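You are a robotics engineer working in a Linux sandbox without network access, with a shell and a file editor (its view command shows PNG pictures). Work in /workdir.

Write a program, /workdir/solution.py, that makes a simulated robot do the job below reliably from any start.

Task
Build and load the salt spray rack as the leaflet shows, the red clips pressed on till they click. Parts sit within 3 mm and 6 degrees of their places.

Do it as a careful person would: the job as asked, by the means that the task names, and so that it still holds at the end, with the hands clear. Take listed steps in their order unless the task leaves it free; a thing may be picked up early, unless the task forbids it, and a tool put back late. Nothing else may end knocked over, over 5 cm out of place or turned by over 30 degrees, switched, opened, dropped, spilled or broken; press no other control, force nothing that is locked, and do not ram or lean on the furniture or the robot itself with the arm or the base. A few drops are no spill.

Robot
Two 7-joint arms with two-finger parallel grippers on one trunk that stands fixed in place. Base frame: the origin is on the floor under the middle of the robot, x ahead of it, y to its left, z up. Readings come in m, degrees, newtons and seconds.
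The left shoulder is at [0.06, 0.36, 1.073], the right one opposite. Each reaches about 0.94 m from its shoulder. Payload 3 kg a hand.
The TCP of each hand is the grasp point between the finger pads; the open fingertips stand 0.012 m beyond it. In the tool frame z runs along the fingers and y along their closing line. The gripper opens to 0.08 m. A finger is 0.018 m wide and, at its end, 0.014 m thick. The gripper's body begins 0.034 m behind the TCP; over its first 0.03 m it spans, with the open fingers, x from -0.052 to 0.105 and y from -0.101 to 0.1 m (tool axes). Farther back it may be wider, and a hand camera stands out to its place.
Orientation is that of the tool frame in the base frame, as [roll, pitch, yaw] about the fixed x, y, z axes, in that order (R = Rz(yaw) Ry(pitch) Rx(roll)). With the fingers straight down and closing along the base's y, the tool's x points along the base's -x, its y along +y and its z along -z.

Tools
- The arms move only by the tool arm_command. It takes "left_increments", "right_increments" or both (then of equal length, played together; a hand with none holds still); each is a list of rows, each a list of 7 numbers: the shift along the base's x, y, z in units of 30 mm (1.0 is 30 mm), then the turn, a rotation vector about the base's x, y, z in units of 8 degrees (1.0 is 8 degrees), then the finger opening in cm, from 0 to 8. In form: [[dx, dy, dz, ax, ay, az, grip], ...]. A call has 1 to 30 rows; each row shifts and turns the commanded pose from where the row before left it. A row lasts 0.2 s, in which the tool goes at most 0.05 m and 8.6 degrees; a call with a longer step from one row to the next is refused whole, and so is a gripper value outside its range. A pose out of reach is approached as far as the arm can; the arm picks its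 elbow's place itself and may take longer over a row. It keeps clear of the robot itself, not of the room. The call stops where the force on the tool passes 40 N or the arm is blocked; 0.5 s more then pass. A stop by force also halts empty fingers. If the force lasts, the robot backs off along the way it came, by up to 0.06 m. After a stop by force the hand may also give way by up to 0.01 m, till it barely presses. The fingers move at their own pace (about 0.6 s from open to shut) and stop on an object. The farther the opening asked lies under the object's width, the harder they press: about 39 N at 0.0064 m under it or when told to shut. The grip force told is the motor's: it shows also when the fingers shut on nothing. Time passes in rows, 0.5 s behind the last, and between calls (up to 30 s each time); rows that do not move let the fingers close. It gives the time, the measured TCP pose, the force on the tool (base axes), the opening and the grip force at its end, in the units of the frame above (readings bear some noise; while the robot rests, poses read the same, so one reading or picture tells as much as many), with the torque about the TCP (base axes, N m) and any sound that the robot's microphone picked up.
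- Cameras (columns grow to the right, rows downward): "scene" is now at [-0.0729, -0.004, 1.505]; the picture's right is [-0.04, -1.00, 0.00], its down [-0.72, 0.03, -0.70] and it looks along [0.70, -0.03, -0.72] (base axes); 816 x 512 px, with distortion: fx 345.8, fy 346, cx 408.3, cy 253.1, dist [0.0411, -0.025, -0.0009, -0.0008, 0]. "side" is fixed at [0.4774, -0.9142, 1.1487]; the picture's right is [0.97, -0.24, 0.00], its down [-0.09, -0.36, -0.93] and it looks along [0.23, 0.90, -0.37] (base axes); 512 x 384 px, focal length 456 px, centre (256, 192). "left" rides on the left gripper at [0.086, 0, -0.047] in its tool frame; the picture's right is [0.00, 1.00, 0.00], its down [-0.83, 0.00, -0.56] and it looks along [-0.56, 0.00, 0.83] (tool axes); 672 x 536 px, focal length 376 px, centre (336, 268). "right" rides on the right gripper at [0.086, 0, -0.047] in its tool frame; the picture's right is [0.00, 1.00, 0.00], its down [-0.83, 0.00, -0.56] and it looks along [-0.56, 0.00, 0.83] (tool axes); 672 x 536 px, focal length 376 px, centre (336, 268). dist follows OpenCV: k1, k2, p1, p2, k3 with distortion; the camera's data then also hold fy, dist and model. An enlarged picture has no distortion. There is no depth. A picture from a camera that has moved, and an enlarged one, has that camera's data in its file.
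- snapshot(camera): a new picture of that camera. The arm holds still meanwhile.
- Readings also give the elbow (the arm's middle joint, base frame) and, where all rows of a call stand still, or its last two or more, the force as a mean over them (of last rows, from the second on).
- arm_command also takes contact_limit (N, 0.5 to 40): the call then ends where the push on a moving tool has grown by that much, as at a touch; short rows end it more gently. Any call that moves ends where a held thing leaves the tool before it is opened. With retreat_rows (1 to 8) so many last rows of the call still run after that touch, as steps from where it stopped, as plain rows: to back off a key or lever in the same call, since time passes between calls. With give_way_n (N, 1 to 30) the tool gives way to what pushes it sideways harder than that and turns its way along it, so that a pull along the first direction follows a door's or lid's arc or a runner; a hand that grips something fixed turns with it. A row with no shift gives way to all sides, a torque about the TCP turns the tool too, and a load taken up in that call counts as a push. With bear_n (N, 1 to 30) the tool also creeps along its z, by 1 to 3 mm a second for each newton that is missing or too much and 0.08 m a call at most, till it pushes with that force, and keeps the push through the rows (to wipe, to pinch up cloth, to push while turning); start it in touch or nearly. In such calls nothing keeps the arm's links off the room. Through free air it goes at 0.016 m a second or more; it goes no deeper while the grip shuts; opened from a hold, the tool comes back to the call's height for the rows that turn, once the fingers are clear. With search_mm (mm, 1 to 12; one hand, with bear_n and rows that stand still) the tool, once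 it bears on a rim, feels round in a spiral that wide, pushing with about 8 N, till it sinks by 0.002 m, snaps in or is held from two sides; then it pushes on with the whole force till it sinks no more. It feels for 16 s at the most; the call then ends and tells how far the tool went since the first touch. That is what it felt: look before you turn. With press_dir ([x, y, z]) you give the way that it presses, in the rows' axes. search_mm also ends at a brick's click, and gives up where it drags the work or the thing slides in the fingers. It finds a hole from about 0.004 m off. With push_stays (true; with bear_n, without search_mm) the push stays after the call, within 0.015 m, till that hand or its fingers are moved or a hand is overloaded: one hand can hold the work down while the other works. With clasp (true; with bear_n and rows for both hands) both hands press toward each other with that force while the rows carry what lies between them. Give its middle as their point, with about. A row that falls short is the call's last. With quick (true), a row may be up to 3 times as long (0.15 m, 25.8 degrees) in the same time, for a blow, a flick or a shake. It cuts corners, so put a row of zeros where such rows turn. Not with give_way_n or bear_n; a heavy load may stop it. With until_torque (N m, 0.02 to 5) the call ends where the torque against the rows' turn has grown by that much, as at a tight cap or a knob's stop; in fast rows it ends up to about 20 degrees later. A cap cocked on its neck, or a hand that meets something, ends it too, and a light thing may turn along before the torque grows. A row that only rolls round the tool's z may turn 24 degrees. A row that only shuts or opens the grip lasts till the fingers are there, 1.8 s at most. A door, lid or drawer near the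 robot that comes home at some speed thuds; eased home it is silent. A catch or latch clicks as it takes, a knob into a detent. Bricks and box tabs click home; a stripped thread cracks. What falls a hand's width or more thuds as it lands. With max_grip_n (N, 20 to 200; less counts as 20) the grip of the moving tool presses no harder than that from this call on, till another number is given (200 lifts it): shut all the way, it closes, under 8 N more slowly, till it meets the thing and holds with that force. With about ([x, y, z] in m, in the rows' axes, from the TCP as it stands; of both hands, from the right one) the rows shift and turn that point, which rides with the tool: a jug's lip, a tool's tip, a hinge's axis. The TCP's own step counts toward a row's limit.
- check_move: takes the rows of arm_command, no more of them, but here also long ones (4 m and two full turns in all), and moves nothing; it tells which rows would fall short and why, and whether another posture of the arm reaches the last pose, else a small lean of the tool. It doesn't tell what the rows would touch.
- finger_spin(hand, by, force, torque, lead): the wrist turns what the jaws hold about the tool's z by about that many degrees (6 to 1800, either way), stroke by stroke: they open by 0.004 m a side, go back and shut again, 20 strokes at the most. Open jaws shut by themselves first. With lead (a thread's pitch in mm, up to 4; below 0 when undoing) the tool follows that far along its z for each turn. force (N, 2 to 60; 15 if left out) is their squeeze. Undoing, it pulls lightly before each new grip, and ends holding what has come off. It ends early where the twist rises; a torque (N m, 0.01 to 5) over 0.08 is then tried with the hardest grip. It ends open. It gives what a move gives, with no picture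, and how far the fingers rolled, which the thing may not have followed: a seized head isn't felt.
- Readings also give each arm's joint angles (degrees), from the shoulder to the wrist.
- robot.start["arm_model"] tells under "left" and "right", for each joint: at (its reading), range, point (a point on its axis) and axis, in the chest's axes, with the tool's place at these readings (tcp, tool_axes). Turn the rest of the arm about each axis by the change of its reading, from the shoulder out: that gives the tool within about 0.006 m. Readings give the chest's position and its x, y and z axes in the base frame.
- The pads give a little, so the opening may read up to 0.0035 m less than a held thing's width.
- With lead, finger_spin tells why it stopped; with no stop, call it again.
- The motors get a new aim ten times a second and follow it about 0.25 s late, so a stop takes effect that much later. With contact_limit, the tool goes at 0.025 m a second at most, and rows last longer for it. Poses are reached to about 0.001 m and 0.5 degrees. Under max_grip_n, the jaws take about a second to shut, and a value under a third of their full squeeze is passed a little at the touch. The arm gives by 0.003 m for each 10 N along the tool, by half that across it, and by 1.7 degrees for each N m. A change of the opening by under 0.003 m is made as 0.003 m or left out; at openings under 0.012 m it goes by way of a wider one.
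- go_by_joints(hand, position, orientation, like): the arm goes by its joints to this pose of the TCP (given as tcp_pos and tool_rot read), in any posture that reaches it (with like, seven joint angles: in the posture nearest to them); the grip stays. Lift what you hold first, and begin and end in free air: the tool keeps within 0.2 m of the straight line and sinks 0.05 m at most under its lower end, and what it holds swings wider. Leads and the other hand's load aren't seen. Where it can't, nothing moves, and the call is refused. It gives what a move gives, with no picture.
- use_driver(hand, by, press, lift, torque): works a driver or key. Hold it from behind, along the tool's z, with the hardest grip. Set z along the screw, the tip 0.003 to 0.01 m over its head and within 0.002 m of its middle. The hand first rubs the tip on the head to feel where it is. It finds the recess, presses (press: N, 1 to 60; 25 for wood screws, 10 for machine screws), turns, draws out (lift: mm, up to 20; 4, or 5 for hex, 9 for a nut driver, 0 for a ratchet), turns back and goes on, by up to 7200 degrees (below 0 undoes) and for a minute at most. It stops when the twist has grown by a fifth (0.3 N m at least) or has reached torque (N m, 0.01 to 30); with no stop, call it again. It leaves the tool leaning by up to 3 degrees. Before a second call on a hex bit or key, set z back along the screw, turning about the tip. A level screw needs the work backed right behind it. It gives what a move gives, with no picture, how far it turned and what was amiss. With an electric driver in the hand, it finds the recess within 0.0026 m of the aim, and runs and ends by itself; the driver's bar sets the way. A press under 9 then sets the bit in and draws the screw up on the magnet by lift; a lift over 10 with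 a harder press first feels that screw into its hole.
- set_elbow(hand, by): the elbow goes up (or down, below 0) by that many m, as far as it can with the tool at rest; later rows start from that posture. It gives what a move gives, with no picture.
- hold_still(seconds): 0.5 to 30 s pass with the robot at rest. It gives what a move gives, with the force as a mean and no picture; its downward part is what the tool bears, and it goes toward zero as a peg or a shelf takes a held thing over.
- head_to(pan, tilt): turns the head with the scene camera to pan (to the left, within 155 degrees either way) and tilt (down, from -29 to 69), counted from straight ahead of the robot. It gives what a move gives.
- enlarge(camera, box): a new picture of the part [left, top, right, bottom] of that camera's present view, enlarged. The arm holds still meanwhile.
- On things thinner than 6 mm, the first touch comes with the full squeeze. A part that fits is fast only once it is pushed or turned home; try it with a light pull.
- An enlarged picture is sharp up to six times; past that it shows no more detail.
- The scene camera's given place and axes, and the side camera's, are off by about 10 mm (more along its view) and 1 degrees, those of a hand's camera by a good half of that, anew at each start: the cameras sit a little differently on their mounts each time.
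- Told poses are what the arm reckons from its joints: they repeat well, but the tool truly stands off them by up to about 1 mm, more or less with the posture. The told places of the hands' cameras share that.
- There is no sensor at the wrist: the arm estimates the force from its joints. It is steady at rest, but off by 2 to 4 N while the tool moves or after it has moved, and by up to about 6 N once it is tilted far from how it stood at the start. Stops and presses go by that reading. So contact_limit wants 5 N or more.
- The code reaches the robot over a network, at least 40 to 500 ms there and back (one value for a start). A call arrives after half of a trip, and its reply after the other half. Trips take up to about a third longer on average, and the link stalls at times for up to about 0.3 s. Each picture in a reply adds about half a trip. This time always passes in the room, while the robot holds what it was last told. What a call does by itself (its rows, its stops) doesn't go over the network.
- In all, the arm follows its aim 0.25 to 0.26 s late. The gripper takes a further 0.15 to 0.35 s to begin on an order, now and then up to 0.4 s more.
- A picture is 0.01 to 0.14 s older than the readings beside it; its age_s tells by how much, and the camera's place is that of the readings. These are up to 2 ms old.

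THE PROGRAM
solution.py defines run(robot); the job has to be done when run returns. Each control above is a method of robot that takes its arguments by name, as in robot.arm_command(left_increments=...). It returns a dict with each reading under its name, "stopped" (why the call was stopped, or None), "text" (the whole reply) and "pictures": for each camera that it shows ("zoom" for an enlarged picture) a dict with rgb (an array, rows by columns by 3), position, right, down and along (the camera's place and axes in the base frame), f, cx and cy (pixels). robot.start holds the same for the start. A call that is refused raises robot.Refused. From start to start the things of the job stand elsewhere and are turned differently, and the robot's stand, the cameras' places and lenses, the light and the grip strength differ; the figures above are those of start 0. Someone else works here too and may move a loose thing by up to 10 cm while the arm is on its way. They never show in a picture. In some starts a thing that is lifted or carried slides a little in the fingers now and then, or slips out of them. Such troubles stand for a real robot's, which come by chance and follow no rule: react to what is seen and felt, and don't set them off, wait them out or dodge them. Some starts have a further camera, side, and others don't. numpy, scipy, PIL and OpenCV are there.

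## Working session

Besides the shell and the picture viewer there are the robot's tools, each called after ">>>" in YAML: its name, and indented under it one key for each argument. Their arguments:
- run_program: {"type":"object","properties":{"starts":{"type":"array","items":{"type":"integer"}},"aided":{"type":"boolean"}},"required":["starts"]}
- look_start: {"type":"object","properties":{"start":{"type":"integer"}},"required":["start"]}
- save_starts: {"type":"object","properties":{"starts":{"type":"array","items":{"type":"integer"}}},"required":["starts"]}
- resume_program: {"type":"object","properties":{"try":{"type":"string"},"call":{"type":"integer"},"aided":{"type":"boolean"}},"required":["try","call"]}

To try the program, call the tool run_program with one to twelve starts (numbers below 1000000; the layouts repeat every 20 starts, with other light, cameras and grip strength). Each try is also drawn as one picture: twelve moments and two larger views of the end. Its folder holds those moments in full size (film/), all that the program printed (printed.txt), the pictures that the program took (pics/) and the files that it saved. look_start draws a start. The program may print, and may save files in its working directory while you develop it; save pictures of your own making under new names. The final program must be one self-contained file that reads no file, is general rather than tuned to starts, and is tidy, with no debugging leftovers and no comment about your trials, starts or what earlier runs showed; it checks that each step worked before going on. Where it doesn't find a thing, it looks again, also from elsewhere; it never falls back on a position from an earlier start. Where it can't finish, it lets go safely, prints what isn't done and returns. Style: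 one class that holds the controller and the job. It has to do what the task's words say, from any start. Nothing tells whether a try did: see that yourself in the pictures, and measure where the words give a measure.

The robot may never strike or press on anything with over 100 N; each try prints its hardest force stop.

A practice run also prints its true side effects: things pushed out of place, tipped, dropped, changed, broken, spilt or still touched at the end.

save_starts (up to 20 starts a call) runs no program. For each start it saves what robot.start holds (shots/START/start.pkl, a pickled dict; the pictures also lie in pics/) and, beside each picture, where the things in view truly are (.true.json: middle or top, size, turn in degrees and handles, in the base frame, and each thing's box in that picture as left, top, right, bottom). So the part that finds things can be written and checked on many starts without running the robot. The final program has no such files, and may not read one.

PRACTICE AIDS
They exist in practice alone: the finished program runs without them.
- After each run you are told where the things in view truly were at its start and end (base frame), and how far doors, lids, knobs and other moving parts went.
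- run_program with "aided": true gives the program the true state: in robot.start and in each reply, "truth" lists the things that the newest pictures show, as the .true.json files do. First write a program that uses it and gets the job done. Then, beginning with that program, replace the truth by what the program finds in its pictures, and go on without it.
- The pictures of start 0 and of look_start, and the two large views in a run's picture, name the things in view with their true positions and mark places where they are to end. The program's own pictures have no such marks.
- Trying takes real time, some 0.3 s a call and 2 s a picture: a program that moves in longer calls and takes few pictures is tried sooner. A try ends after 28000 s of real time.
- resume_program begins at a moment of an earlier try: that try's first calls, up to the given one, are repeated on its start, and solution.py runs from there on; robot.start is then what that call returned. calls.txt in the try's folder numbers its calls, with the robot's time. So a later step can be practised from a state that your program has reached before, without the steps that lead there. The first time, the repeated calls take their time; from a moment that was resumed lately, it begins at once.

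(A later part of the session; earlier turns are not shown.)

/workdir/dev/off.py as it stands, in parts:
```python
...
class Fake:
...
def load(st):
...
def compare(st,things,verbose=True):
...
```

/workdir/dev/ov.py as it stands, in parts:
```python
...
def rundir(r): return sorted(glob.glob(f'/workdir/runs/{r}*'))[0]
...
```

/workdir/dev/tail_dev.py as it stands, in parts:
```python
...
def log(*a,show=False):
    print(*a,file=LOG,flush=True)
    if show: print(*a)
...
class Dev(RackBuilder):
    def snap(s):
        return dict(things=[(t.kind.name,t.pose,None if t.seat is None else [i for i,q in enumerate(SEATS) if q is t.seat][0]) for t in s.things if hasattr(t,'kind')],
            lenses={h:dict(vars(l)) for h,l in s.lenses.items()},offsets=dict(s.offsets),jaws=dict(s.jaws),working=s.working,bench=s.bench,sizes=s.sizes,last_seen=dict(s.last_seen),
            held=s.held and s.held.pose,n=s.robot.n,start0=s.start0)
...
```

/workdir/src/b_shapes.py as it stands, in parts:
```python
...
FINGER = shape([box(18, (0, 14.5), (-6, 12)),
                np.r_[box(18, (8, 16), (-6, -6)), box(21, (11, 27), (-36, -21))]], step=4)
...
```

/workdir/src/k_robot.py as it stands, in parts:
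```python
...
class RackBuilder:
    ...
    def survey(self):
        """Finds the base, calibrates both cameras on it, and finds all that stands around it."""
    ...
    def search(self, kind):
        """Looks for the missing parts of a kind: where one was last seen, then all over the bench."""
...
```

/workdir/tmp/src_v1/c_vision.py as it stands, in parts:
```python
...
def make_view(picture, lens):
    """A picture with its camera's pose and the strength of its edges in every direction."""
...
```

```bash
cd /workdir && cp solution.py tmp/sol_016.py; awk '/CHECKPOINT/{c++} c>=5' runs/016_start27/log.txt | cut -c1-250 | head -70
```

```text
CHECKPOINT 92
TAKE right clip cost 17.9 lean 40 give [-4  0] lift 1.0 open 19 at [0.55  0.134 0.757]
  #93 255s arm_c l n=24  pos [0.4199, 0.4507, 1.0732] F [1.1, -0.4, -1.3] op 0.0336 gf 0.1 j [-4, -32, -10, 149, -6, 63, -69] |   
  #94 258s go_by r n=0 {'hand': 'right', 'position': [0.6299999999999999, -0.36, 1.013], 'orientation': [180.0, 0.0, 120.00000000000001], 'like': [-0.010405529802812038, 7.225631671526634, -0.0004665923628703456, 118.33131599497707, -0.00569777613297
  #95 264s arm_c r n=30  pos [0.5483, 0.1344, 0.8093] F [-0.3, -1.8, 0.8] op 0.0184 gf 0.0 j [44, 64, 18, 60, -48, 89, -33] |   
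  #96 266s arm_c r n=4  pos [0.5512, 0.1342, 0.7864] F [-0.5, -0.2, 0.5] op 0.0184 gf 0.0 j [44, 67, 18, 57, -48, 88, -33] |   
  #97 look r off [-0.4 -0.3 -0.4] [ 0.  -0.1 -0. ]
   confirm clip share 0.93 moved [-0.7  0.1  0.5] [-0.4 -0.1 -0. ]
  #98 269s arm_c r n=8 {'contact_limit': 7} pos [0.5499, 0.1344, 0.7573] F [0.2, -1.7, 1.0] op 0.0184 gf 0.0 j [45, 70, 17, 55, -48, 87, -33] |   
  #99 270s arm_c r n=1 {'max_grip_n': 200} pos [0.5499, 0.1343, 0.7573] F [0.2, -1.2, 1.2] op 0.0104 gf 39.0 j [45, 70, 17, 55, -48, 87, -33] |   
  #100 273s arm_c r n=10  pos [0.5499, 0.1348, 0.8076] F [-0.4, -0.9, 0.4] op 0.0104 gf 39.1 j [44, 64, 17, 59, -47, 89, -34] |   
  #101 look r off [-0.5 -0.4 -0. ] [-0.  -0.1 -0. ]
   held clip share 0.91 moved [-0.   0.1  0.3] [-0.5 -0.2  0. ]
PUT  park cost 14.8 lean 51 give [0 0] lift 0.0 open 19 at [ 0.571 -0.534  0.812]
  #102 282s arm_c r n=30  pos [0.5702, -0.5004, 0.8825] F [-1.9, 0.4, -0.7] op 0.0 gf 25.9 j [-44, 44, 32, 90, -9, 97, -156] | stopped in row 24 (right hand): the held thing left the tool; the commanded pose is now the measured one  
SETBACK #102 the hand was stopped on its way
  #103 284s arm_c r n=5  pos [0.5699, -0.5001, 0.9128] F [-0.9, -1.7, -0.3] op 0.0 gf 26.2 j [-44, 42, 32, 89, -8, 100, -155] |  thud 
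CHECKPOINT 103
  #104 287s arm_c r n=13  pos [0.6377, -0.5243, 0.9332] F [-0.8, -1.6, -1.0] op 0.0796 gf 0.0 j [-50, 23, 36, 113, -17, 50, -165] |   
  #105 look r off [-0.7 -0.5 -0.1] [-0.1 -0.1  0. ]
  #106 292s arm_c r n=21  pos [0.5153, -0.5467, 0.9334] F [1.0, -0.6, 0.5] op 0.0796 gf 0.0 j [-45, 2, 22, 139, 2, 38, -65] |   
  #107 look r off [-0.5 -0.4  0.1] [ 0.  -0.1  0.1]
  #108 298s arm_c r n=21  pos [0.5574, -0.4292, 0.9337] F [-0.3, -0.8, -0.2] op 0.0796 gf 0.1 j [-30, 4, 22, 137, -4, 39, 75] |   
  #109 look r off [-0.5 -0.2  0.1] [-0.1 -0.1  0. ]
  #110 303s arm_c r n=14  pos [0.6849, -0.2011, 0.9703] F [-1.3, 0.0, 0.5] op 0.0796 gf 0.0 j [-12, 26, 31, 103, -18, 56, 102] |   
  #111 look r off [-0.1 -0.6  0. ] [ 0.  -0.1 -0. ]
  #112 306s arm_c r n=13  pos [0.6022, -0.2782, 0.9713] F [-0.5, -1.4, 0.8] op 0.0796 gf 0.1 j [-33, 9, 42, 126, -10, 46, 32] |   
  #113 look r off [-0.4 -0.3 -0.1] [-0.1 -0.1  0.1]
  #114 310s arm_c r n=13  pos [0.6287, -0.3877, 0.9711] F [-1.4, -0.4, -0.1] op 0.0796 gf 0.1 j [-48, 14, 46, 122, -12, 48, -38] |   
  #115 look r off [-0.4 -0.6  0.2] [-0.1 -0.1  0. ]
  #116 316s arm_c r n=21  pos [0.8188, -0.3422, 0.9705] F [-1.0, -0.5, 0.5] op 0.0796 gf 0.0 j [-25, 57, 49, 60, -40, 80, -147] |   
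  #117 look r off [-0.6 -0.6 -0.1] [-0.  -0.1  0. ]
  #118 320s arm_c r n=16  pos [0.7927, -0.0156, 0.9913] F [-0.4, -0.4, 0.2] op 0.0796 gf 0.1 j [5, 60, 47, 51, -50, 75, -120] |   
  #119 look r off [-0.4 -0.8 -0.1] [ 0. -0. -0.]
  #120 325s arm_c r n=15  pos [0.7652, -0.1099, 0.9705] F [-0.1, -0.6, 0.4] op 0.0796 gf 0.2 j [-10, 52, 46, 69, -35, 73, -68] |   
  #121 look r off [-0.3 -0.4 -0.3] [-0.  -0.1 -0. ]
  #122 328s arm_c r n=13  pos [0.6588, -0.0765, 0.9703] F [-0.1, -0.5, 0.7] op 0.0796 gf 0.1 j [-12, 32, 43, 100, -25, 57, -2] |   
  #123 look r off [-0.6 -0.5  0.1] [ 0.  -0.1  0. ]
  #124 333s arm_c r n=17  pos [0.6651, 0.0838, 0.9704] F [-0.6, -0.9, 1.1] op 0.0796 gf 0.0 j [20, 46, 25, 69, -20, 69, 93] |   
  #125 look r off [-0.3 -0.6  0.5] [-0.  -0.1  0. ]
  #126 340s arm_c r n=25  pos [0.4187, -0.4498, 1.0734] F [-1.2, 0.3, 0.7] op 0.0796 gf 0.1 j [-17, -32, 3, 150, 2, 62, 44] |   
  #127 342s go_by l n=0 {'hand': 'left', 'position': [0.6299999999999999, 0.36, 1.013], 'orientation': [180.0, 0.0, 120.00000000000001], 'like': [0.003811723884697041, 7.228126451719194, -1.187590727633188e-05, 118.31746719555721, -0.0030216015337468
  #128 346s arm_c l n=19  pos [0.8192, 0.3373, 0.9697] F [0.2, 0.3, 0.4] op 0.08 gf 0.2 j [-6, 48, 14, 62, -10, 73, -160] |   
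  #129 look l off [ 0.3 -0.1 -0.1] [-0. -0.  0.]
  #130 350s arm_c l n=13  pos [0.741, 0.4178, 0.9695] F [0.9, 0.0, -1.0] op 0.08 gf 0.0 j [-9, 30, 5, 92, -1, 59, -110] |   
  #131 look l off [ 0.3 -0.1  0.1] [-0.1 -0.1  0. ]
  #132 354s arm_c l n=13  pos [0.6317, 0.3903, 0.969] F [1.0, 0.0, -0.1] op 0.08 gf 0.1 j [-2, 10, -2, 121, 2, 47, -51] |   
  #133 look l off [ 0.7 -0.1  0.6] [-0.1 -0.   0. ]
  #134 359s arm_c l n=21  pos [0.6796, 0.2016, 0.9692] F [0.3, 0.2, -0.5] op 0.08 gf 0.1 j [23, 22, -9, 105, 2, 54, 87] |   
  #135 look l off [0.3 0.3 0.1] [ 0.  -0.1  0. ]
TAKE left clip cost 20.8 lean 41 give [-8  0] lift 3.2 open 28 at [0.685 0.399 0.759]
  #136 373s arm_c l n=22  pos [0.6839, 0.399, 0.7932] F [0.9, 0.5, -0.3] op 0.028 gf 0.1 j [-5, 64, 1, 57, 2, 99, -8] |   
  #137 look l off [ 0.9 -0.3  0.5] [ 0.  -0.1 -0. ]
   confirm clip share 0.95 moved [ 0.8 -0.5  0.1] [0.2 1.  0.1]
  #138 376s arm_c l n=9 {'contact_limit': 7} pos [0.6852, 0.3993, 0.7599] F [0.7, 0.5, 2.5] op 0.028 gf 0.1 j [-5, 71, 1, 50, 2, 101, -8] |   
  #139 377s arm_c l n=1 {'max_grip_n': 200} pos [0.686, 0.3989, 0.761] F [0.6, -0.5, 4.3] op 0.0148 gf 39.2 j [-5, 72, 1, 49, 2, 102, -8] |   
  #140 380s arm_c l n=10  pos [0.6858, 0.3991, 0.8088] F [-0.4, -0.2, -1.8] op 0.0148 gf 38.8 j [-5, 65, 1, 53, 2, 104, -8] |   
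  #141 look l off [ 0.3 -0.2  0.2] [ 0.  -0.1  0.1]
   held clip share 0.86 moved [ 0.3  1.  -0. ] [ 6.4 -0.4 -0.8]
PUT  park cost 14.8 lean 50 give [0 0] lift 0.0 open 24 at [0.691 0.537 0.811]
  #142 390s arm_c l n=28  pos [0.6915, 0.5367, 0.8303] F [0.0, -0.2, -0.4] op 0.0148 gf 39.4 j [-45, 58, 27, 75, 18, 80, -128] |   
  #143 look l off [0.3 0.  0.1] [-0.  -0.1  0. ]
   held clip share 0.85 moved [-0.4  0.2  0.1] [-0.1  0.4  0.1]
  #144 393s arm_c l n=9 {'contact_limit': 6} pos [0.6919, 0.5364, 0.8134] F [-0.5, -0.3, 0.7] op 0.0148 gf 39.2 j [-45, 60, 27, 74, 18, 79, -130] | stopped in row 9 (left hand): the force on the tool changed by as much as was asked; the commanded pos
  #145 395s arm_c l n=1  pos [0.6919, 0.5364, 0.8134] F [-0.4, 0.0, 0.7] op 0.0238 gf 0.1 j [-45, 60, 27, 74, 18, 79, -130] |   
  #146 396s arm_c l n=5  pos [0.6919, 0.5366, 0.856] F [-1.2, 0.7, -0.9] op 0.0238 gf 0.1 j [-46, 56, 28, 76, 19, 81, -128] |   
CHECKPOINT 146
TAKE left clip cost 4.6 lean 55 give [0 0] lift 0.0 open 24 at [0.691 0.515 0.783]
  #147 402s arm_c l n=19  pos [0.6904, 0.5158, 0.8536] F [0.9, -0.3, -1.2] op 0.0238 gf 0.0 j [10, 39, -15, 103, -60, 56, -48] |   
  #148 look l off [0.5 0.1 0.1] [-0.1 -0.1  0.1]
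```

```bash
cd /workdir && ls runs/016_start27/ | grep -v "^v\|^ck"; ls runs/016_start27/film; sed -n 100,104p runs/016_start27/calls.txt; OMP_NUM_THREADS=1 python dev/ov.py 016_start27 97 101 105 107
```

```text
calls.txt
film
film.png
log.txt
pics
printed.txt
solution.py
00_0s.png
01_19s.png
02_49s.png
03_69s.png
04_122s.png
05_144s.png
06_189s.png
07_225s.png
08_287s.png
09_340s.png
10_425s.png
11_499s.png
100 272.8 s arm_command
101 273.0 s enlarge
102 281.8 s arm_command
103 283.5 s arm_command
104 287.0 s arm_command
```

View /workdir/tmp/a.png

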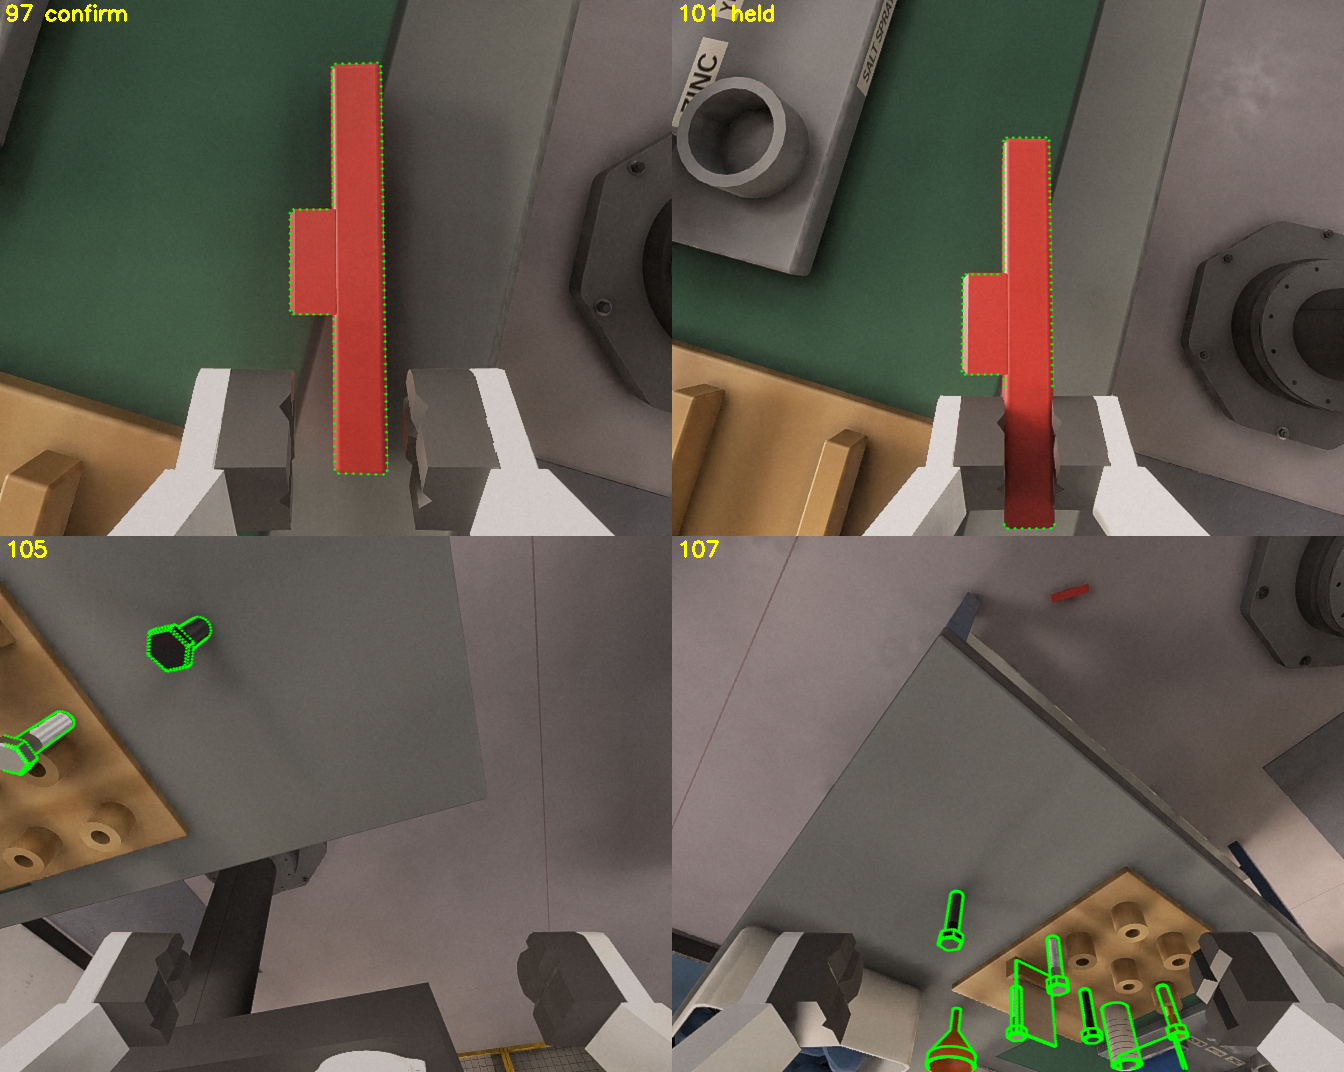

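View /workdir/runs/016_start27/film.png

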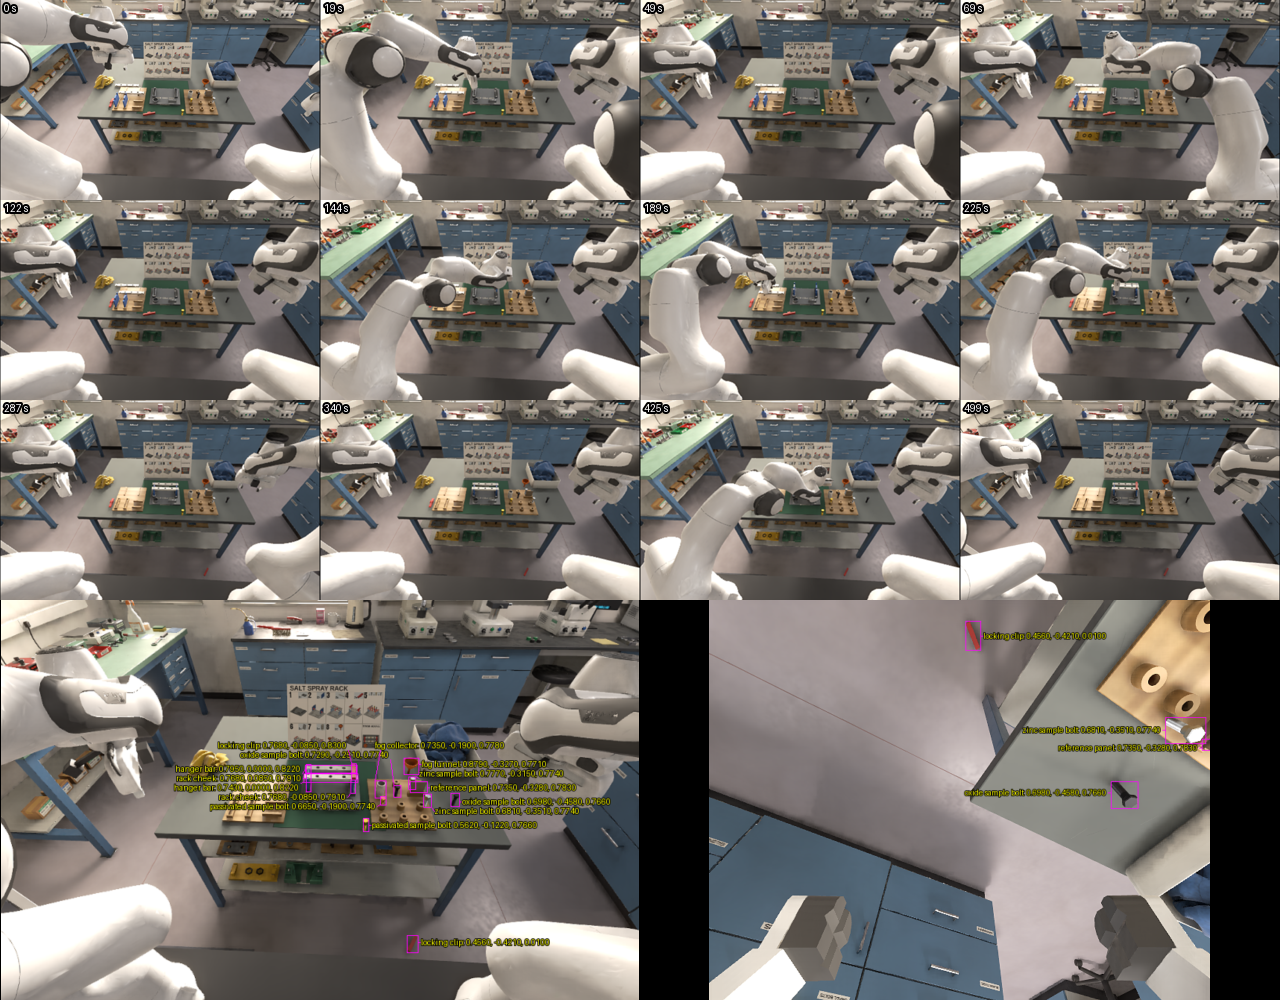

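```bash
cd /workdir && cat > dev/sm.py <<'E'
"""sm.py RUNPREFIX: one line per move"""
import sys,glob,re
for run in sorted(glob.glob(f'/workdir/runs/{sys.argv[1]}*')):
    print('==',run.split('/')[-1]); line=''; flag=False
    def out():
        if line and (flag or len(sys.argv)>2): print(line)
    for l in open(run+'/log.txt'):
        l=l.rstrip(); w=l.split()
        if l.startswith('CHECKPOINT'): out(); line='#'+w[1]; flag=False
        elif l.startswith('TAKE'):
            m=re.match(r'TAKE (\w)\w+ (.*) cost ([\d.]+) lean (\d+) give (\[.*?\]) lift ([\d.]+) open (\d+) at \[ ?(\S+) +(\S+)',l)
            line+=' %s %s c%s l%s%s (%s,%s)'%(m[1],m[2],m[3],m[4],'' if m[5]=='[0 0]' else m[5],m[8],m[9]); flag|=m[5]!='[0 0]'
        elif l.startswith('PUT'):
            m=re.match(r'PUT +(\w+) cost ([\d.]+) lean (\d+) give (\[.*?\]) lift ([\d.]+) open (\d+) at \[ ?(\S+) +(\S+)',l)
            line+=' | %s l%s'%(m[1],m[3])+(' (%s,%s)'%(m[7],m[8]) if m[1]=='park' else '') if m else ' | NONE'
        elif w and w[0] in('confirm','held','base','host','sits'):
            m=re.match(r' +(\w+) (.*) share ([\d.]+) moved \[(.*?)\] \[(.*?)\]',l); sh=float(m[3]); d=[float(x) for x in m[4].split()]; a=[float(x) for x in m[5].split()]
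            if m[2] in('collector','funnel'): a[2]=0
            D=sum(x*x for x in d)**.5; A=sum(x*x for x in a)**.5
            bad=sh<(0.6 if w[0]=='base' else 0.66) or D>(2.2 if w[0] in('confirm','sits') else 1.5) or A>3.2
            if bad: line+=' <%s%s %.2f %.1fmm %.0fdeg>'%(w[0],' '+m[2] if w[0]=='sits' else '',sh,D,A); flag=True
        elif w and w[0]=='inserted':
            if abs(float(w[2]))>2.5 or 'short' in line: line+=' short %s'%w[2]; flag=True
        elif l.startswith('  #'):
            if 'snap' in l: line+=' snap(Fz %s)'%re.search(r'F \[.*, (\S+)\] op',l)[1]
            if 'thud' in l: line+=' THUD'; flag=True
            if 'left the tool' in l: line+=' LEFT@'+re.search(r'pos (\[.*?\])',l)[1]; flag=True
            if 'stopped' in l and 'as was asked' not in l and 'left the tool' not in l: line+=' STOP(%s)'%l.split('|')[1][20:90]; flag=True
        else: line+=' '+l[:100]; flag=True
    out()
E
python dev/sm.py 016
```

```text
== 016_start24
 survey done, missing []
#65 r bar c4.1 l20[-4  0] (0.724,0.165) <held 0.93 0.5mm 4deg> | seat l20 short 11.1 short -0.3
#82 l bar c1.1 l20 (0.785,0.183) | seat l20 <host 0.55 0.2mm 0deg> <host 0.41 0.4mm 0deg> short 12.4 STOP(eft hand): it sank and bears again, or is held from two sides; the com) short -0.0
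#109 l clip c7.1 l45 (0.562,0.398) | seat l45 short 2.7 snap(Fz 4.0)
#124 l clip c33.7 l40[-4 30] (0.88,0.189) <held 0.91 2.7mm 0deg> | park l51 (0.571,0.395)
#136 l clip c3.8 l55 (0.571,0.385) | seat l35 short 3.2 snap(Fz 4.1)
#272 seated 15 of 15, calls 280, sim 681 s, real 1121 s
== 016_start27
 survey done, missing []
#66 l bar c1.2 l10 (0.755,0.266) | seat l11 <host 0.62 0.1mm 0deg>
#79 l bar c9.8 l11[4 0] (0.864,0.395) <held 0.90 0.4mm 4deg> | seat l11 <host 0.00 0.0mm 0deg>
#92 r clip c17.9 l40[-4  0] (0.55,0.134) | park l51 (0.571,-0.534) LEFT@[0.5702, -0.5004, 0.8825] SETBACK #102 the hand was stopped on its way THUD
#103 l clip c20.8 l41[-8  0] (0.685,0.399) <held 0.86 1.0mm 6deg> | park l50 (0.691,0.537)
#146 l clip c4.6 l55 (0.691,0.515) | seat l35 short 2.6 snap(Fz 2.8)
#160 STUCK no clip can be found and taken seated 5 of 15, calls 188, sim 499 s, real 747 s
== 016_start30
 survey done, missing []
#67 l bar c0.3 l10 (0.745,0.349) | seat l10 <host 0.63 0.1mm 0deg>
#80 l bar c1.0 l17 (0.892,0.358) | seat l20 <host 0.39 0.2mm 0deg> <host 0.00 0.0mm 0deg>
#93 l clip c1.1 l25 (0.627,0.319) | seat l26 <host 0.33 0.2mm 0deg> snap(Fz 4.2)
#123 r clip c3.8 l50 (0.574,-0.47) | seat l40 <base 0.88 1.8mm 0deg> snap(Fz 3.9)
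#137 l zinc bolt c2.8 l20 (0.552,-0.06) | seat l20 <base 0.70 1.5mm 0deg>
#165 r black bolt c2.4 l15 (0.661,-0.173) | seat l15 <base 0.77 2.0mm 0deg>
#223 r panel c0.3 l20 (0.737,-0.278) | seat l1 short 15.1 STOP(ight hand): it sank and bears again, or is held from two sides; the co) short -0.7
#238 r collector c0.1 l0 (0.736,-0.14) | seat l0 short 10.2 short -0.5
#266 <base 0.74 2.0mm 0deg> <sits zinc bolt 0.64 1.5mm 2deg> seated 15 of 15, calls 276, sim 716 s, real 1235 s
== 016_start35
 survey done, missing []
#68 l bar c1.2 l20 (0.812,0.266) | seat l20 <host 0.55 0.1mm 0deg>
#81 l bar c4.7 l21[-4  0] (0.721,0.31) <held 0.93 0.5mm 7deg> | seat l3 <host 0.52 0.7mm 0deg>
#94 l clip c1.1 l25 (0.641,0.219) | seat l26 <host 0.27 0.2mm 0deg> snap(Fz 4.4)
#122 l clip c3.9 l55 (0.597,0.45) | seat l34 short 3.1 snap(Fz 5.0)
#151 r yellow bolt c2.3 l10 (0.546,-0.144) | seat l9 short 40.7 STOP(ight hand): it sank and bears again, or is held from two sides; the co) short -1.3
#180 r zinc bolt c3.5 l5 (0.664,-0.403) | seat l5 <held 0.81 1.8mm 1deg>
#234 r collector c0.0 l0 (0.736,-0.19) | seat l0 <sits collector 0.91 2.4mm 1deg>
#260 <sits panel 0.75 2.5mm 1deg> seated 15 of 15, calls 268, sim 641 s, real 1076 s
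```

>>> run_program:
  starts: [20,22,25,26,28,29,31,32,33,36,37,39]

```text
start 20: the program ran to its end; ended at 964 s after 330 calls; force stops 0; side effects: none; picture: runs/017_start20/film.png
truly, at the start (base frame, m): rack cheek middle [0.638, 0.307, 0.785], turned -96.0 degrees; hanger bar middle [0.738, 0.211, 0.764], turned -96.0 degrees; rack cheek middle [0.631, 0.243, 0.785], turned -96.0 degrees; hanger bar middle [0.796, 0.204, 0.764], turned -96.0 degrees; zinc sample bolt middle [0.768, -0.295, 0.774], turned -30.0 degrees; zinc sample bolt middle [0.614, -0.454, 0.748], turned -28.0 degrees; passivated sample bolt middle [0.622, -0.22, 0.774], turned -70.0 degrees; passivated sample bolt middle [0.712, -0.19, 0.766], turned -168.0 degrees; oxide sample bolt middle [0.666, -0.277, 0.774], turned -150.0 degrees; oxide sample bolt middle [0.863, -0.39, 0.766], turned 131.0 degrees; fog collector middle [0.735, -0.24, 0.778], turned -90.0 degrees; fog funnel middle [0.579, -0.4, 0.779], turned 87.0 degrees; reference panel middle [0.735, -0.378, 0.783], turned -90.0 degrees; locking clip middle [0.888, 0.232, 0.748], turned 79.0 degrees; locking clip middle [0.663, 0.131, 0.756], turned -5.0 degrees; frame board middle [0.694, 0.216, 0.751], turned -96.0 degrees
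truly, at the end (base frame, m): rack cheek middle [0.767, 0.035, 0.791], turned -90.0 degrees; hanger bar middle [0.741, -0.05, 0.822], turned -90.0 degrees; rack cheek middle [0.768, -0.135, 0.791], turned -90.0 degrees; hanger bar middle [0.794, -0.05, 0.822], turned -89.0 degrees; zinc sample bolt middle [0.793, 0.0, 0.81], turned -149.0 degrees; zinc sample bolt middle [0.741, 0.0, 0.81], turned 156.0 degrees; passivated sample bolt middle [0.794, -0.051, 0.81], turned -89.0 degrees; passivated sample bolt middle [0.741, -0.05, 0.81], turned -150.0 degrees; oxide sample bolt middle [0.794, -0.101, 0.81], turned -149.0 degrees; oxide sample bolt middle [0.741, -0.1, 0.81], turned -90.0 degrees; fog collector middle [0.68, 0.02, 0.784], turned -23.0 degrees; fog funnel middle [0.68, 0.02, 0.811], turned -180.0 degrees; reference panel middle [0.686, -0.105, 0.79], turned 90.0 degrees; locking clip middle [0.767, 0.035, 0.83], turned 90.0 degrees; locking clip middle [0.768, -0.135, 0.83], turned -89.0 degrees; specimen board middle [0.7, -0.31, 0.756], turned -90.0 degrees
survey done, missing []
SETBACK #95 the clip is not where it was
SETBACK #122 the clip did not come up
seated 15 of 15, calls 330, sim 964 s, real 2137 s

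start 22: the program ran to its end; ended at 190 s after 80 calls; force stops 0; side effects: none; picture: runs/017_start22/film.png
truly, at the start (base frame, m): rack cheek middle [0.697, 0.305, 0.785], turned -88.0 degrees; hanger bar middle [0.805, 0.254, 0.764], turned -97.0 degrees; rack cheek middle [0.699, 0.24, 0.785], turned -88.0 degrees; hanger bar middle [0.868, 0.226, 0.764], turned -88.0 degrees; zinc sample bolt middle [0.584, -0.323, 0.766], turned 166.0 degrees; zinc sample bolt middle [0.686, -0.45, 0.766], turned -126.0 degrees; passivated sample bolt middle [0.671, -0.172, 0.748], turned 64.0 degrees; passivated sample bolt middle [0.725, -0.208, 0.774], turned 89.0 degrees; oxide sample bolt middle [0.74, -0.313, 0.774], turned -104.0 degrees; oxide sample bolt middle [0.629, -0.297, 0.774], turned 68.0 degrees; fog collector middle [0.785, -0.24, 0.778], turned -90.0 degrees; fog funnel middle [0.919, -0.331, 0.771], turned -154.0 degrees; reference panel middle [0.785, -0.378, 0.783], turned -90.0 degrees; locking clip middle [0.606, 0.198, 0.748], turned -2.0 degrees; locking clip middle [0.62, 0.071, 0.748], turned -39.0 degrees; specimen board middle [0.75, -0.31, 0.756], turned -90.0 degrees
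truly, at the end (base frame, m): rack cheek middle [0.818, 0.035, 0.791], turned -90.0 degrees; hanger bar middle [0.792, -0.05, 0.822], turned -90.0 degrees; rack cheek middle [0.818, -0.135, 0.791], turned -90.0 degrees; hanger bar middle [0.868, 0.226, 0.764], turned -88.0 degrees; zinc sample bolt middle [0.584, -0.323, 0.766], turned 166.0 degrees; zinc sample bolt middle [0.686, -0.45, 0.766], turned -126.0 degrees; passivated sample bolt middle [0.671, -0.172, 0.748], turned 64.0 degrees; passivated sample bolt middle [0.725, -0.208, 0.774], turned 89.0 degrees; oxide sample bolt middle [0.74, -0.313, 0.774], turned -104.0 degrees; oxide sample bolt middle [0.629, -0.297, 0.774], turned 68.0 degrees; fog collector middle [0.785, -0.24, 0.778], turned -90.0 degrees; fog funnel middle [0.919, -0.331, 0.771], turned -154.0 degrees; reference panel middle [0.785, -0.378, 0.783], turned -90.0 degrees; locking clip middle [0.606, 0.198, 0.748], turned -2.0 degrees; locking clip middle [0.62, 0.071, 0.748], turned -39.0 degrees
survey done, missing []
STUCK no bar can be found and taken
seated 3 of 15, calls 80, sim 190 s, real 862 s

start 25: the simulator could not run this start; take another

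start 26: the simulator could not run this start; take another

start 28: the simulator could not run this start; take another

start 29: the simulator could not run this start; take another

start 31: the program ran to its end; ended at 961 s after 335 calls; force stops 1, the hardest at 41 N; side effects: none; picture: runs/017_start31/film.png
truly, at the start (base frame, m): rack cheek middle [0.696, 0.449, 0.785], turned -88.0 degrees; hanger bar middle [0.807, 0.405, 0.764], turned 81.0 degrees; rack cheek middle [0.699, 0.384, 0.785], turned -88.0 degrees; hanger bar middle [0.908, 0.423, 0.752], turned 109.0 degrees; zinc sample bolt middle [0.686, -0.3, 0.748], turned -65.0 degrees; zinc sample bolt middle [0.749, -0.301, 0.766], turned 95.0 degrees; passivated sample bolt middle [0.645, -0.018, 0.766], turned 18.0 degrees; passivated sample bolt middle [0.74, -0.043, 0.753], turned -162.0 degrees; oxide sample bolt middle [0.716, -0.134, 0.774], turned -1.0 degrees; oxide sample bolt middle [0.685, -0.181, 0.774], turned -125.0 degrees; fog collector middle [0.785, -0.09, 0.778], turned -90.0 degrees; fog funnel middle [0.868, -0.255, 0.779], turned 1.0 degrees; reference panel middle [0.785, -0.228, 0.783], turned -90.0 degrees; locking clip middle [0.696, 0.324, 0.763], turned -88.0 degrees; locking clip middle [0.624, 0.235, 0.75], turned -106.0 degrees; specimen board middle [0.75, -0.16, 0.756], turned -90.0 degrees
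truly, at the end (base frame, m): rack cheek middle [0.82, 0.186, 0.791], turned -90.0 degrees; hanger bar middle [0.845, 0.102, 0.822], turned 90.0 degrees; rack cheek middle [0.818, 0.016, 0.791], turned -90.0 degrees; hanger bar middle [0.793, 0.1, 0.822], turned 90.0 degrees; zinc sample bolt middle [0.845, 0.151, 0.81], turned -92.0 degrees; zinc sample bolt middle [0.793, 0.15, 0.81], turned 149.0 degrees; passivated sample bolt middle [0.845, 0.101, 0.81], turned -149.0 degrees; passivated sample bolt middle [0.792, 0.101, 0.81], turned 93.0 degrees; oxide sample bolt middle [0.793, 0.051, 0.81], turned -31.0 degrees; oxide sample bolt middle [0.844, 0.052, 0.81], turned -90.0 degrees; fog collector middle [0.732, 0.171, 0.784], turned -95.0 degrees; fog funnel middle [0.732, 0.171, 0.811], turned 35.0 degrees; reference panel middle [0.736, 0.047, 0.79], turned -91.0 degrees; locking clip middle [0.818, 0.016, 0.83], turned 90.0 degrees; locking clip middle [0.82, 0.186, 0.83], turned 90.0 degrees
survey done, missing []
SETBACK #93 the bar did not go in
SETBACK #114 the bar did not go in
SETBACK #117 the bar slid in the fingers
SETBACK #124 the bar did not go in
SETBACK #127 the bar slid in the fingers
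seated 15 of 15, calls 335, sim 961 s, real 2212 s

start 32: the program ran to its end; ended at 865 s after 307 calls; force stops 0; side effects: none; picture: runs/017_start32/film.png
truly, at the start (base frame, m): rack cheek middle [0.617, 0.343, 0.785], turned -85.0 degrees; hanger bar middle [0.734, 0.269, 0.764], turned -85.0 degrees; rack cheek middle [0.623, 0.279, 0.785], turned -85.0 degrees; hanger bar middle [0.884, 0.221, 0.746], turned 93.0 degrees; zinc sample bolt middle [0.535, -0.239, 0.746], turned -93.0 degrees; zinc sample bolt middle [0.725, -0.405, 0.766], turned -54.0 degrees; passivated sample bolt middle [0.564, -0.138, 0.766], turned -20.0 degrees; passivated sample bolt middle [0.665, -0.19, 0.774], turned -90.0 degrees; oxide sample bolt middle [0.732, -0.261, 0.774], turned 99.0 degrees; oxide sample bolt middle [0.628, -0.234, 0.774], turned 136.0 degrees; fog collector middle [0.714, -0.169, 0.778], turned 61.0 degrees; fog funnel middle [0.887, -0.217, 0.771], turned 42.0 degrees; reference panel middle [0.735, -0.328, 0.783], turned -90.0 degrees; locking clip middle [0.82, 0.279, 0.756], turned 8.0 degrees; locking clip middle [0.586, -0.062, 0.748], turned 17.0 degrees; frame board middle [0.689, 0.265, 0.751], turned -85.0 degrees
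truly, at the end (base frame, m): rack cheek middle [0.768, -0.085, 0.791], turned 90.0 degrees; hanger bar middle [0.795, -0.001, 0.822], turned -90.0 degrees; rack cheek middle [0.769, 0.085, 0.791], turned -90.0 degrees; hanger bar middle [0.743, -0.001, 0.822], turned 90.0 degrees; zinc sample bolt middle [0.743, 0.048, 0.81], turned 90.0 degrees; zinc sample bolt middle [0.795, 0.049, 0.81], turned -91.0 degrees; passivated sample bolt middle [0.795, -0.001, 0.81], turned -150.0 degrees; passivated sample bolt middle [0.743, -0.001, 0.81], turned 150.0 degrees; oxide sample bolt middle [0.795, -0.051, 0.81], turned 150.0 degrees; oxide sample bolt middle [0.743, -0.052, 0.81], turned 89.0 degrees; fog collector middle [0.68, 0.07, 0.784], turned 152.0 degrees; fog funnel middle [0.68, 0.071, 0.81], turned 58.0 degrees; reference panel middle [0.686, -0.055, 0.79], turned -90.0 degrees; locking clip middle [0.768, -0.085, 0.83], turned 90.0 degrees; locking clip middle [0.769, 0.085, 0.83], turned -90.0 degrees
survey done, missing []
seated 15 of 15, calls 307, sim 865 s, real 1966 s

start 33: the simulator could not run this start; take another

start 36: the simulator could not run this start; take another

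start 37: the simulator could not run this start; take another

start 39: the simulator could not run this start; take another
```

```bash
cd /workdir; python dev/sm.py 017 | sed 's/<host[^>]*>//g; s/STOP([a-z]* hand): it sank[^)]*)/SANK/g' | cut -c1-330
```

```text
== 017_start20
 survey done, missing []
#50 l cheek c0.0 l0 (0.638,0.306) | seat l0 <base 0.80 2.3mm 0deg>
#65 l bar c2.4 l20 (0.798,0.229) | seat l20 short 9.8 short 0.4
#80 l bar c0.2 l10 (0.738,0.21) | seat l10 
#93 l clip c13.4 l21[4 0] (0.671,0.103) <confirm 0.47 0.7mm 3deg> SETBACK #95 the clip is not where it was
#96 r clip c21.4 l0 (0.668,0.102) <confirm 0.92 4.1mm 1deg> <held 0.77 2.3mm 4deg> | park l4 (0.576,-0.557)
#117 r clip c15.4 l40 (0.605,-0.605) LEFT@[0.6044, -0.6051, 0.8077] SETBACK #122 the clip did not come up
#142 r clip c5.4 l50[-4  0] (0.564,-0.516) | seat l40 <base 0.91 2.2mm 0deg> snap(Fz 2.6)
#183 l clip c4.4 l45 (0.652,0.397) | seat l45 <base 0.85 1.9mm 0deg> short 2.6 snap(Fz 3.6)
#198 r zinc bolt c3.8 l15 (0.768,-0.296) | seat l14 <base 0.67 2.6mm 0deg>
#267 r zinc bolt c15.3 l46 (0.611,-0.458) <held 0.62 0.3mm 1deg> | seat l41
#307 r funnel c0.0 l0 (0.578,-0.4) | seat l0 
#322 <sits zinc bolt 0.65 0.2mm 2deg> seated 15 of 15, calls 330, sim 964 s, real 2137 s
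== 017_start22
 survey done, missing []
#78 STUCK no bar can be found and taken seated 3 of 15, calls 80, sim 190 s, real 862 s
== 017_start25
== 017_start26
== 017_start28
== 017_start29
== 017_start31
 survey done, missing []
#81 l bar c2.2 l20 (0.807,0.407) | seat l21  short 6.5 SANK short 2.5 SETBACK #93 the bar did not go in | seat l21  short 7.1 SANK short 0.3
#102 l bar c22.3 l28[ 4 45] (0.9,0.448) <held 0.70 5.7mm 2deg> | seat l33 short 12.7 short 12.7 SETBACK #114 the bar did not go in | seat l33 <held 0.77 11.1mm 4deg> SETBACK #117 the bar slid in the fingers | seat l29 short 13.3 short 4.3 SETBACK #124 the bar did not go in | seat l30 <held 0.88 3.4mm 1deg> SETBACK #127 the bar s
#135 l clip c1.6 l30 (0.697,0.324) <confirm 0.93 2.5mm 1deg> | seat l31  snap(Fz 4.6)
#164 l clip c5.5 l50 (0.629,-0.313) | seat l40 short 9.8 short 2.7 snap(Fz 3.6) STOP(left hand): the force on the tool passed its limit at 41 N (the readin)
#184 l yellow bolt c2.3 l15 (0.646,-0.018) | seat l15 <base 0.80 1.5mm 0deg>
#210 r zinc bolt c7.7 l35 (0.748,-0.301) <confirm 0.92 2.6mm 2deg> | seat l37 <base 0.79 1.8mm 0deg>
#225 l black bolt c3.9 l15 (0.716,-0.134) | seat l15 <base 0.82 2.1mm 0deg>
#240 r yellow bolt c15.1 l36 (0.637,-0.423) <held 0.86 5.6mm 1deg> | seat l49 <base 0.85 1.5mm 0deg> short 16.5 SANK short -0.9 <sits yellow bolt 0.86 0.2mm 4deg>
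#268 l zinc bolt c14.2 l36 (0.619,0.141) | seat l49 <base 0.39 2.0mm 0deg> <base 0.00 0.0mm 0deg> <sits zinc bolt 0.64 1.6mm 3deg>
#283 r panel c0.8 l29 (0.784,-0.228) | seat l8 <base 0.78 2.3mm 0deg>
#325 <base 0.71 1.6mm 0deg> seated 15 of 15, calls 335, sim 961 s, real 2212 s
== 017_start32
 survey done, missing []
#76 l bar c1.3 l10 (0.734,0.269) | seat l11 
#89 l bar c10.5 l13[8 0] (0.881,0.266) <held 0.93 0.7mm 7deg> | seat l12 
#115 l clip c3.8 l55 (0.598,0.45) | seat l35 short 3.1 snap(Fz 2.3)
#143 r clip c3.8 l55 (0.572,-0.521) | seat l35 short 3.0 snap(Fz 0.5)
#170 l yellow bolt c2.3 l10 (0.564,-0.139) | seat l11 <base 0.70 2.0mm 0deg>
#226 l zinc bolt c14.9 l36 (0.529,-0.24) | seat l50 short 16.0 SANK short -0.6 <sits zinc bolt 0.70 1.1mm 12deg>
#271 r collector c0.0 l0 (0.713,-0.17) | seat l0 short 14.2 SANK short 1.1
#298 seated 15 of 15, calls 307, sim 865 s, real 1966 s
== 017_start33
== 017_start36
== 017_start37
== 017_start39
```

```bash
cd /workdir; for s in 25 26 28 29 33 36 37 39; do echo "$s: $(ls runs/017_start$s | wc -l) files; $(tail -1 runs/017_start$s/log.txt | cut -c1-100); $(cat runs/017_start$s/printed.txt 2>/dev/null | tail -2)"; done; free -m; df -h /workdir | tail -1; du -sh runs; cat /sys/fs/cgroup/memory.events 2>/dev/null; cat /sys/fs/cgroup/memory.peak /sys/fs/cgroup/memory.max 2>/dev/null; dmesg 2>/dev/null | tail -3
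```

```text
25: 36 files;   #37 look r off [ 0.6  0.  -0. ] [ 0. -0. -0.]; 
26: 36 files;   #37 look r off [ 0.6 -0.5 -0.3] [ 0.   0.1 -0.1]; 
28: 36 files;   #37 look r off [0.6 0.6 0.2] [-0.1 -0.1  0. ]; 
29: 36 files;   #37 look r off [ 0.3 -0.5 -0.1] [ 0.  0. -0.]; 
33: 36 files;   #37 look r off [-0.8 -0.1 -0.1] [-0.1 -0.  -0.1]; 
36: 36 files;   #37 look r off [-0.2  1.   0.2] [ 0.  -0.  -0.1]; 
37: 36 files;   #37 look r off [0.8 0.2 0. ] [-0.   0.   0.1]; 
39: 36 files;   #37 look r off [ 0.4 -0.6 -0.3] [-0.1 -0.   0.1]; 
               total        used        free      shared  buff/cache   available
Mem:            3984         354        3426          13         426        3629
Swap:              0           0           0
/dev/vda        252G  3.3G   78G   5% /
1.8G	runs
```

```bash
cd /workdir; rm -rf runs/017_start{25,26,28,29,33,36,37,39}; cat dev/t9.py; cat > dev/rs.py <<'E'
"""rs.py RUN...: replay the survey's finding stage from a run's logged views; compare with the truth"""
from ov import *
import resource
def survey_views(run):
    ns=sorted(int(os.path.basename(f)[1:-4]) for f in glob.glob(run+'/v*.pkl')); ck=min(int(os.path.basename(f)[2:-4]) for f in glob.glob(run+'/ck*.pkl'))
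    return [n for n in ns if n<=ck],ck
class Replay(RackBuilder):
    def __init__(s,run):
        s.run=run; s.ns,ck=survey_views(run); d=pickle.load(open(f'{run}/ck{ck}.pkl','rb')); s.ck=d
        super().__init__(Fake(d['start0'])); s.queue=list(s.ns)
    def find_mat(s): return s.ck['things'][0][1][:3,3]+[0.01,0.01,0]
    def look_around(s,hand,aim,distance,count,points=None,twist_apart=0):
        out=[]
        while s.queue and len(out)<count:
            n=s.queue.pop(0); d=pickle.load(open(f'{s.run}/v{n}.pkl','rb')); rgb=cv2.imread(f'{s.run}/v{n}.png')[...,::-1].copy()
            v=make_view(dict(d['pic'],rgb=rgb),s.lenses[d['hand']]); v.fingers=[Record(shape=FINGER,pose=p) for p in d['fingers']]; v.n=n; out.append(v)
        return out
    def search(s,kind): print('  would search',kind.name)
if __name__=='__main__':
    for r in sys.argv[1:]:
        run=rundir(r); t0=time.process_time(); b=Replay(run); b.survey(); st=int(run.split('start')[1])%20
        bad,errs=compare(st,b.things)
        print(r,'bad',bad,'err max %.1f mean %.1f'%(max(errs),np.mean(errs)),'cpu %.0f'%(time.process_time()-t0),'MB',resource.getrusage(resource.RUSAGE_SELF).ru_maxrss//1024,flush=True)
E
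cd dev; OMP_NUM_THREADS=1 python rs.py 017_start22
```

```text
from off import *
for st in map(int,sys.argv[1:]):
    b,views,pv=calibrated(st); t0=time.process_time(); log=[]
    orig=b.candidates
    def cand(kind,views):
        for s,w in orig(kind,views):
            log.append((kind.name,s)); yield s,w
    b.candidates=cand
    for kind in BOARDS: b.find_fixture(kind,views)
    adjust(views,b.things,(5,3,2,1.3,1),pv)
    for kind in CLUTTER: b.find_fixture(kind,views)
    t1=time.process_time()
    b.find_parts(PARTS,views)
    print('start',st,'time %.0f %.0f'%(t1-t0,time.process_time()-t1),'missing',[k.name for k in BOARDS+CLUTTER+PARTS if b.missing(k)])
    last=None; s=''
    for n,x in log: s+=(' | '+n[:6] if n!=last else '')+' %.0f'%(100*x); last=n
    print('  ',s)
    bad,errs=compare(st,b.things); print('   mean err %.1f'%np.mean(errs),flush=True)
    pickle.dump([(t.kind.name,t.pose) for t in b.things],open(f'/workdir/tmp/things{st}.pkl','wb'))
017_start22 bad 0 err max 2.9 mean 0.9 cpu 37 MB 522
```

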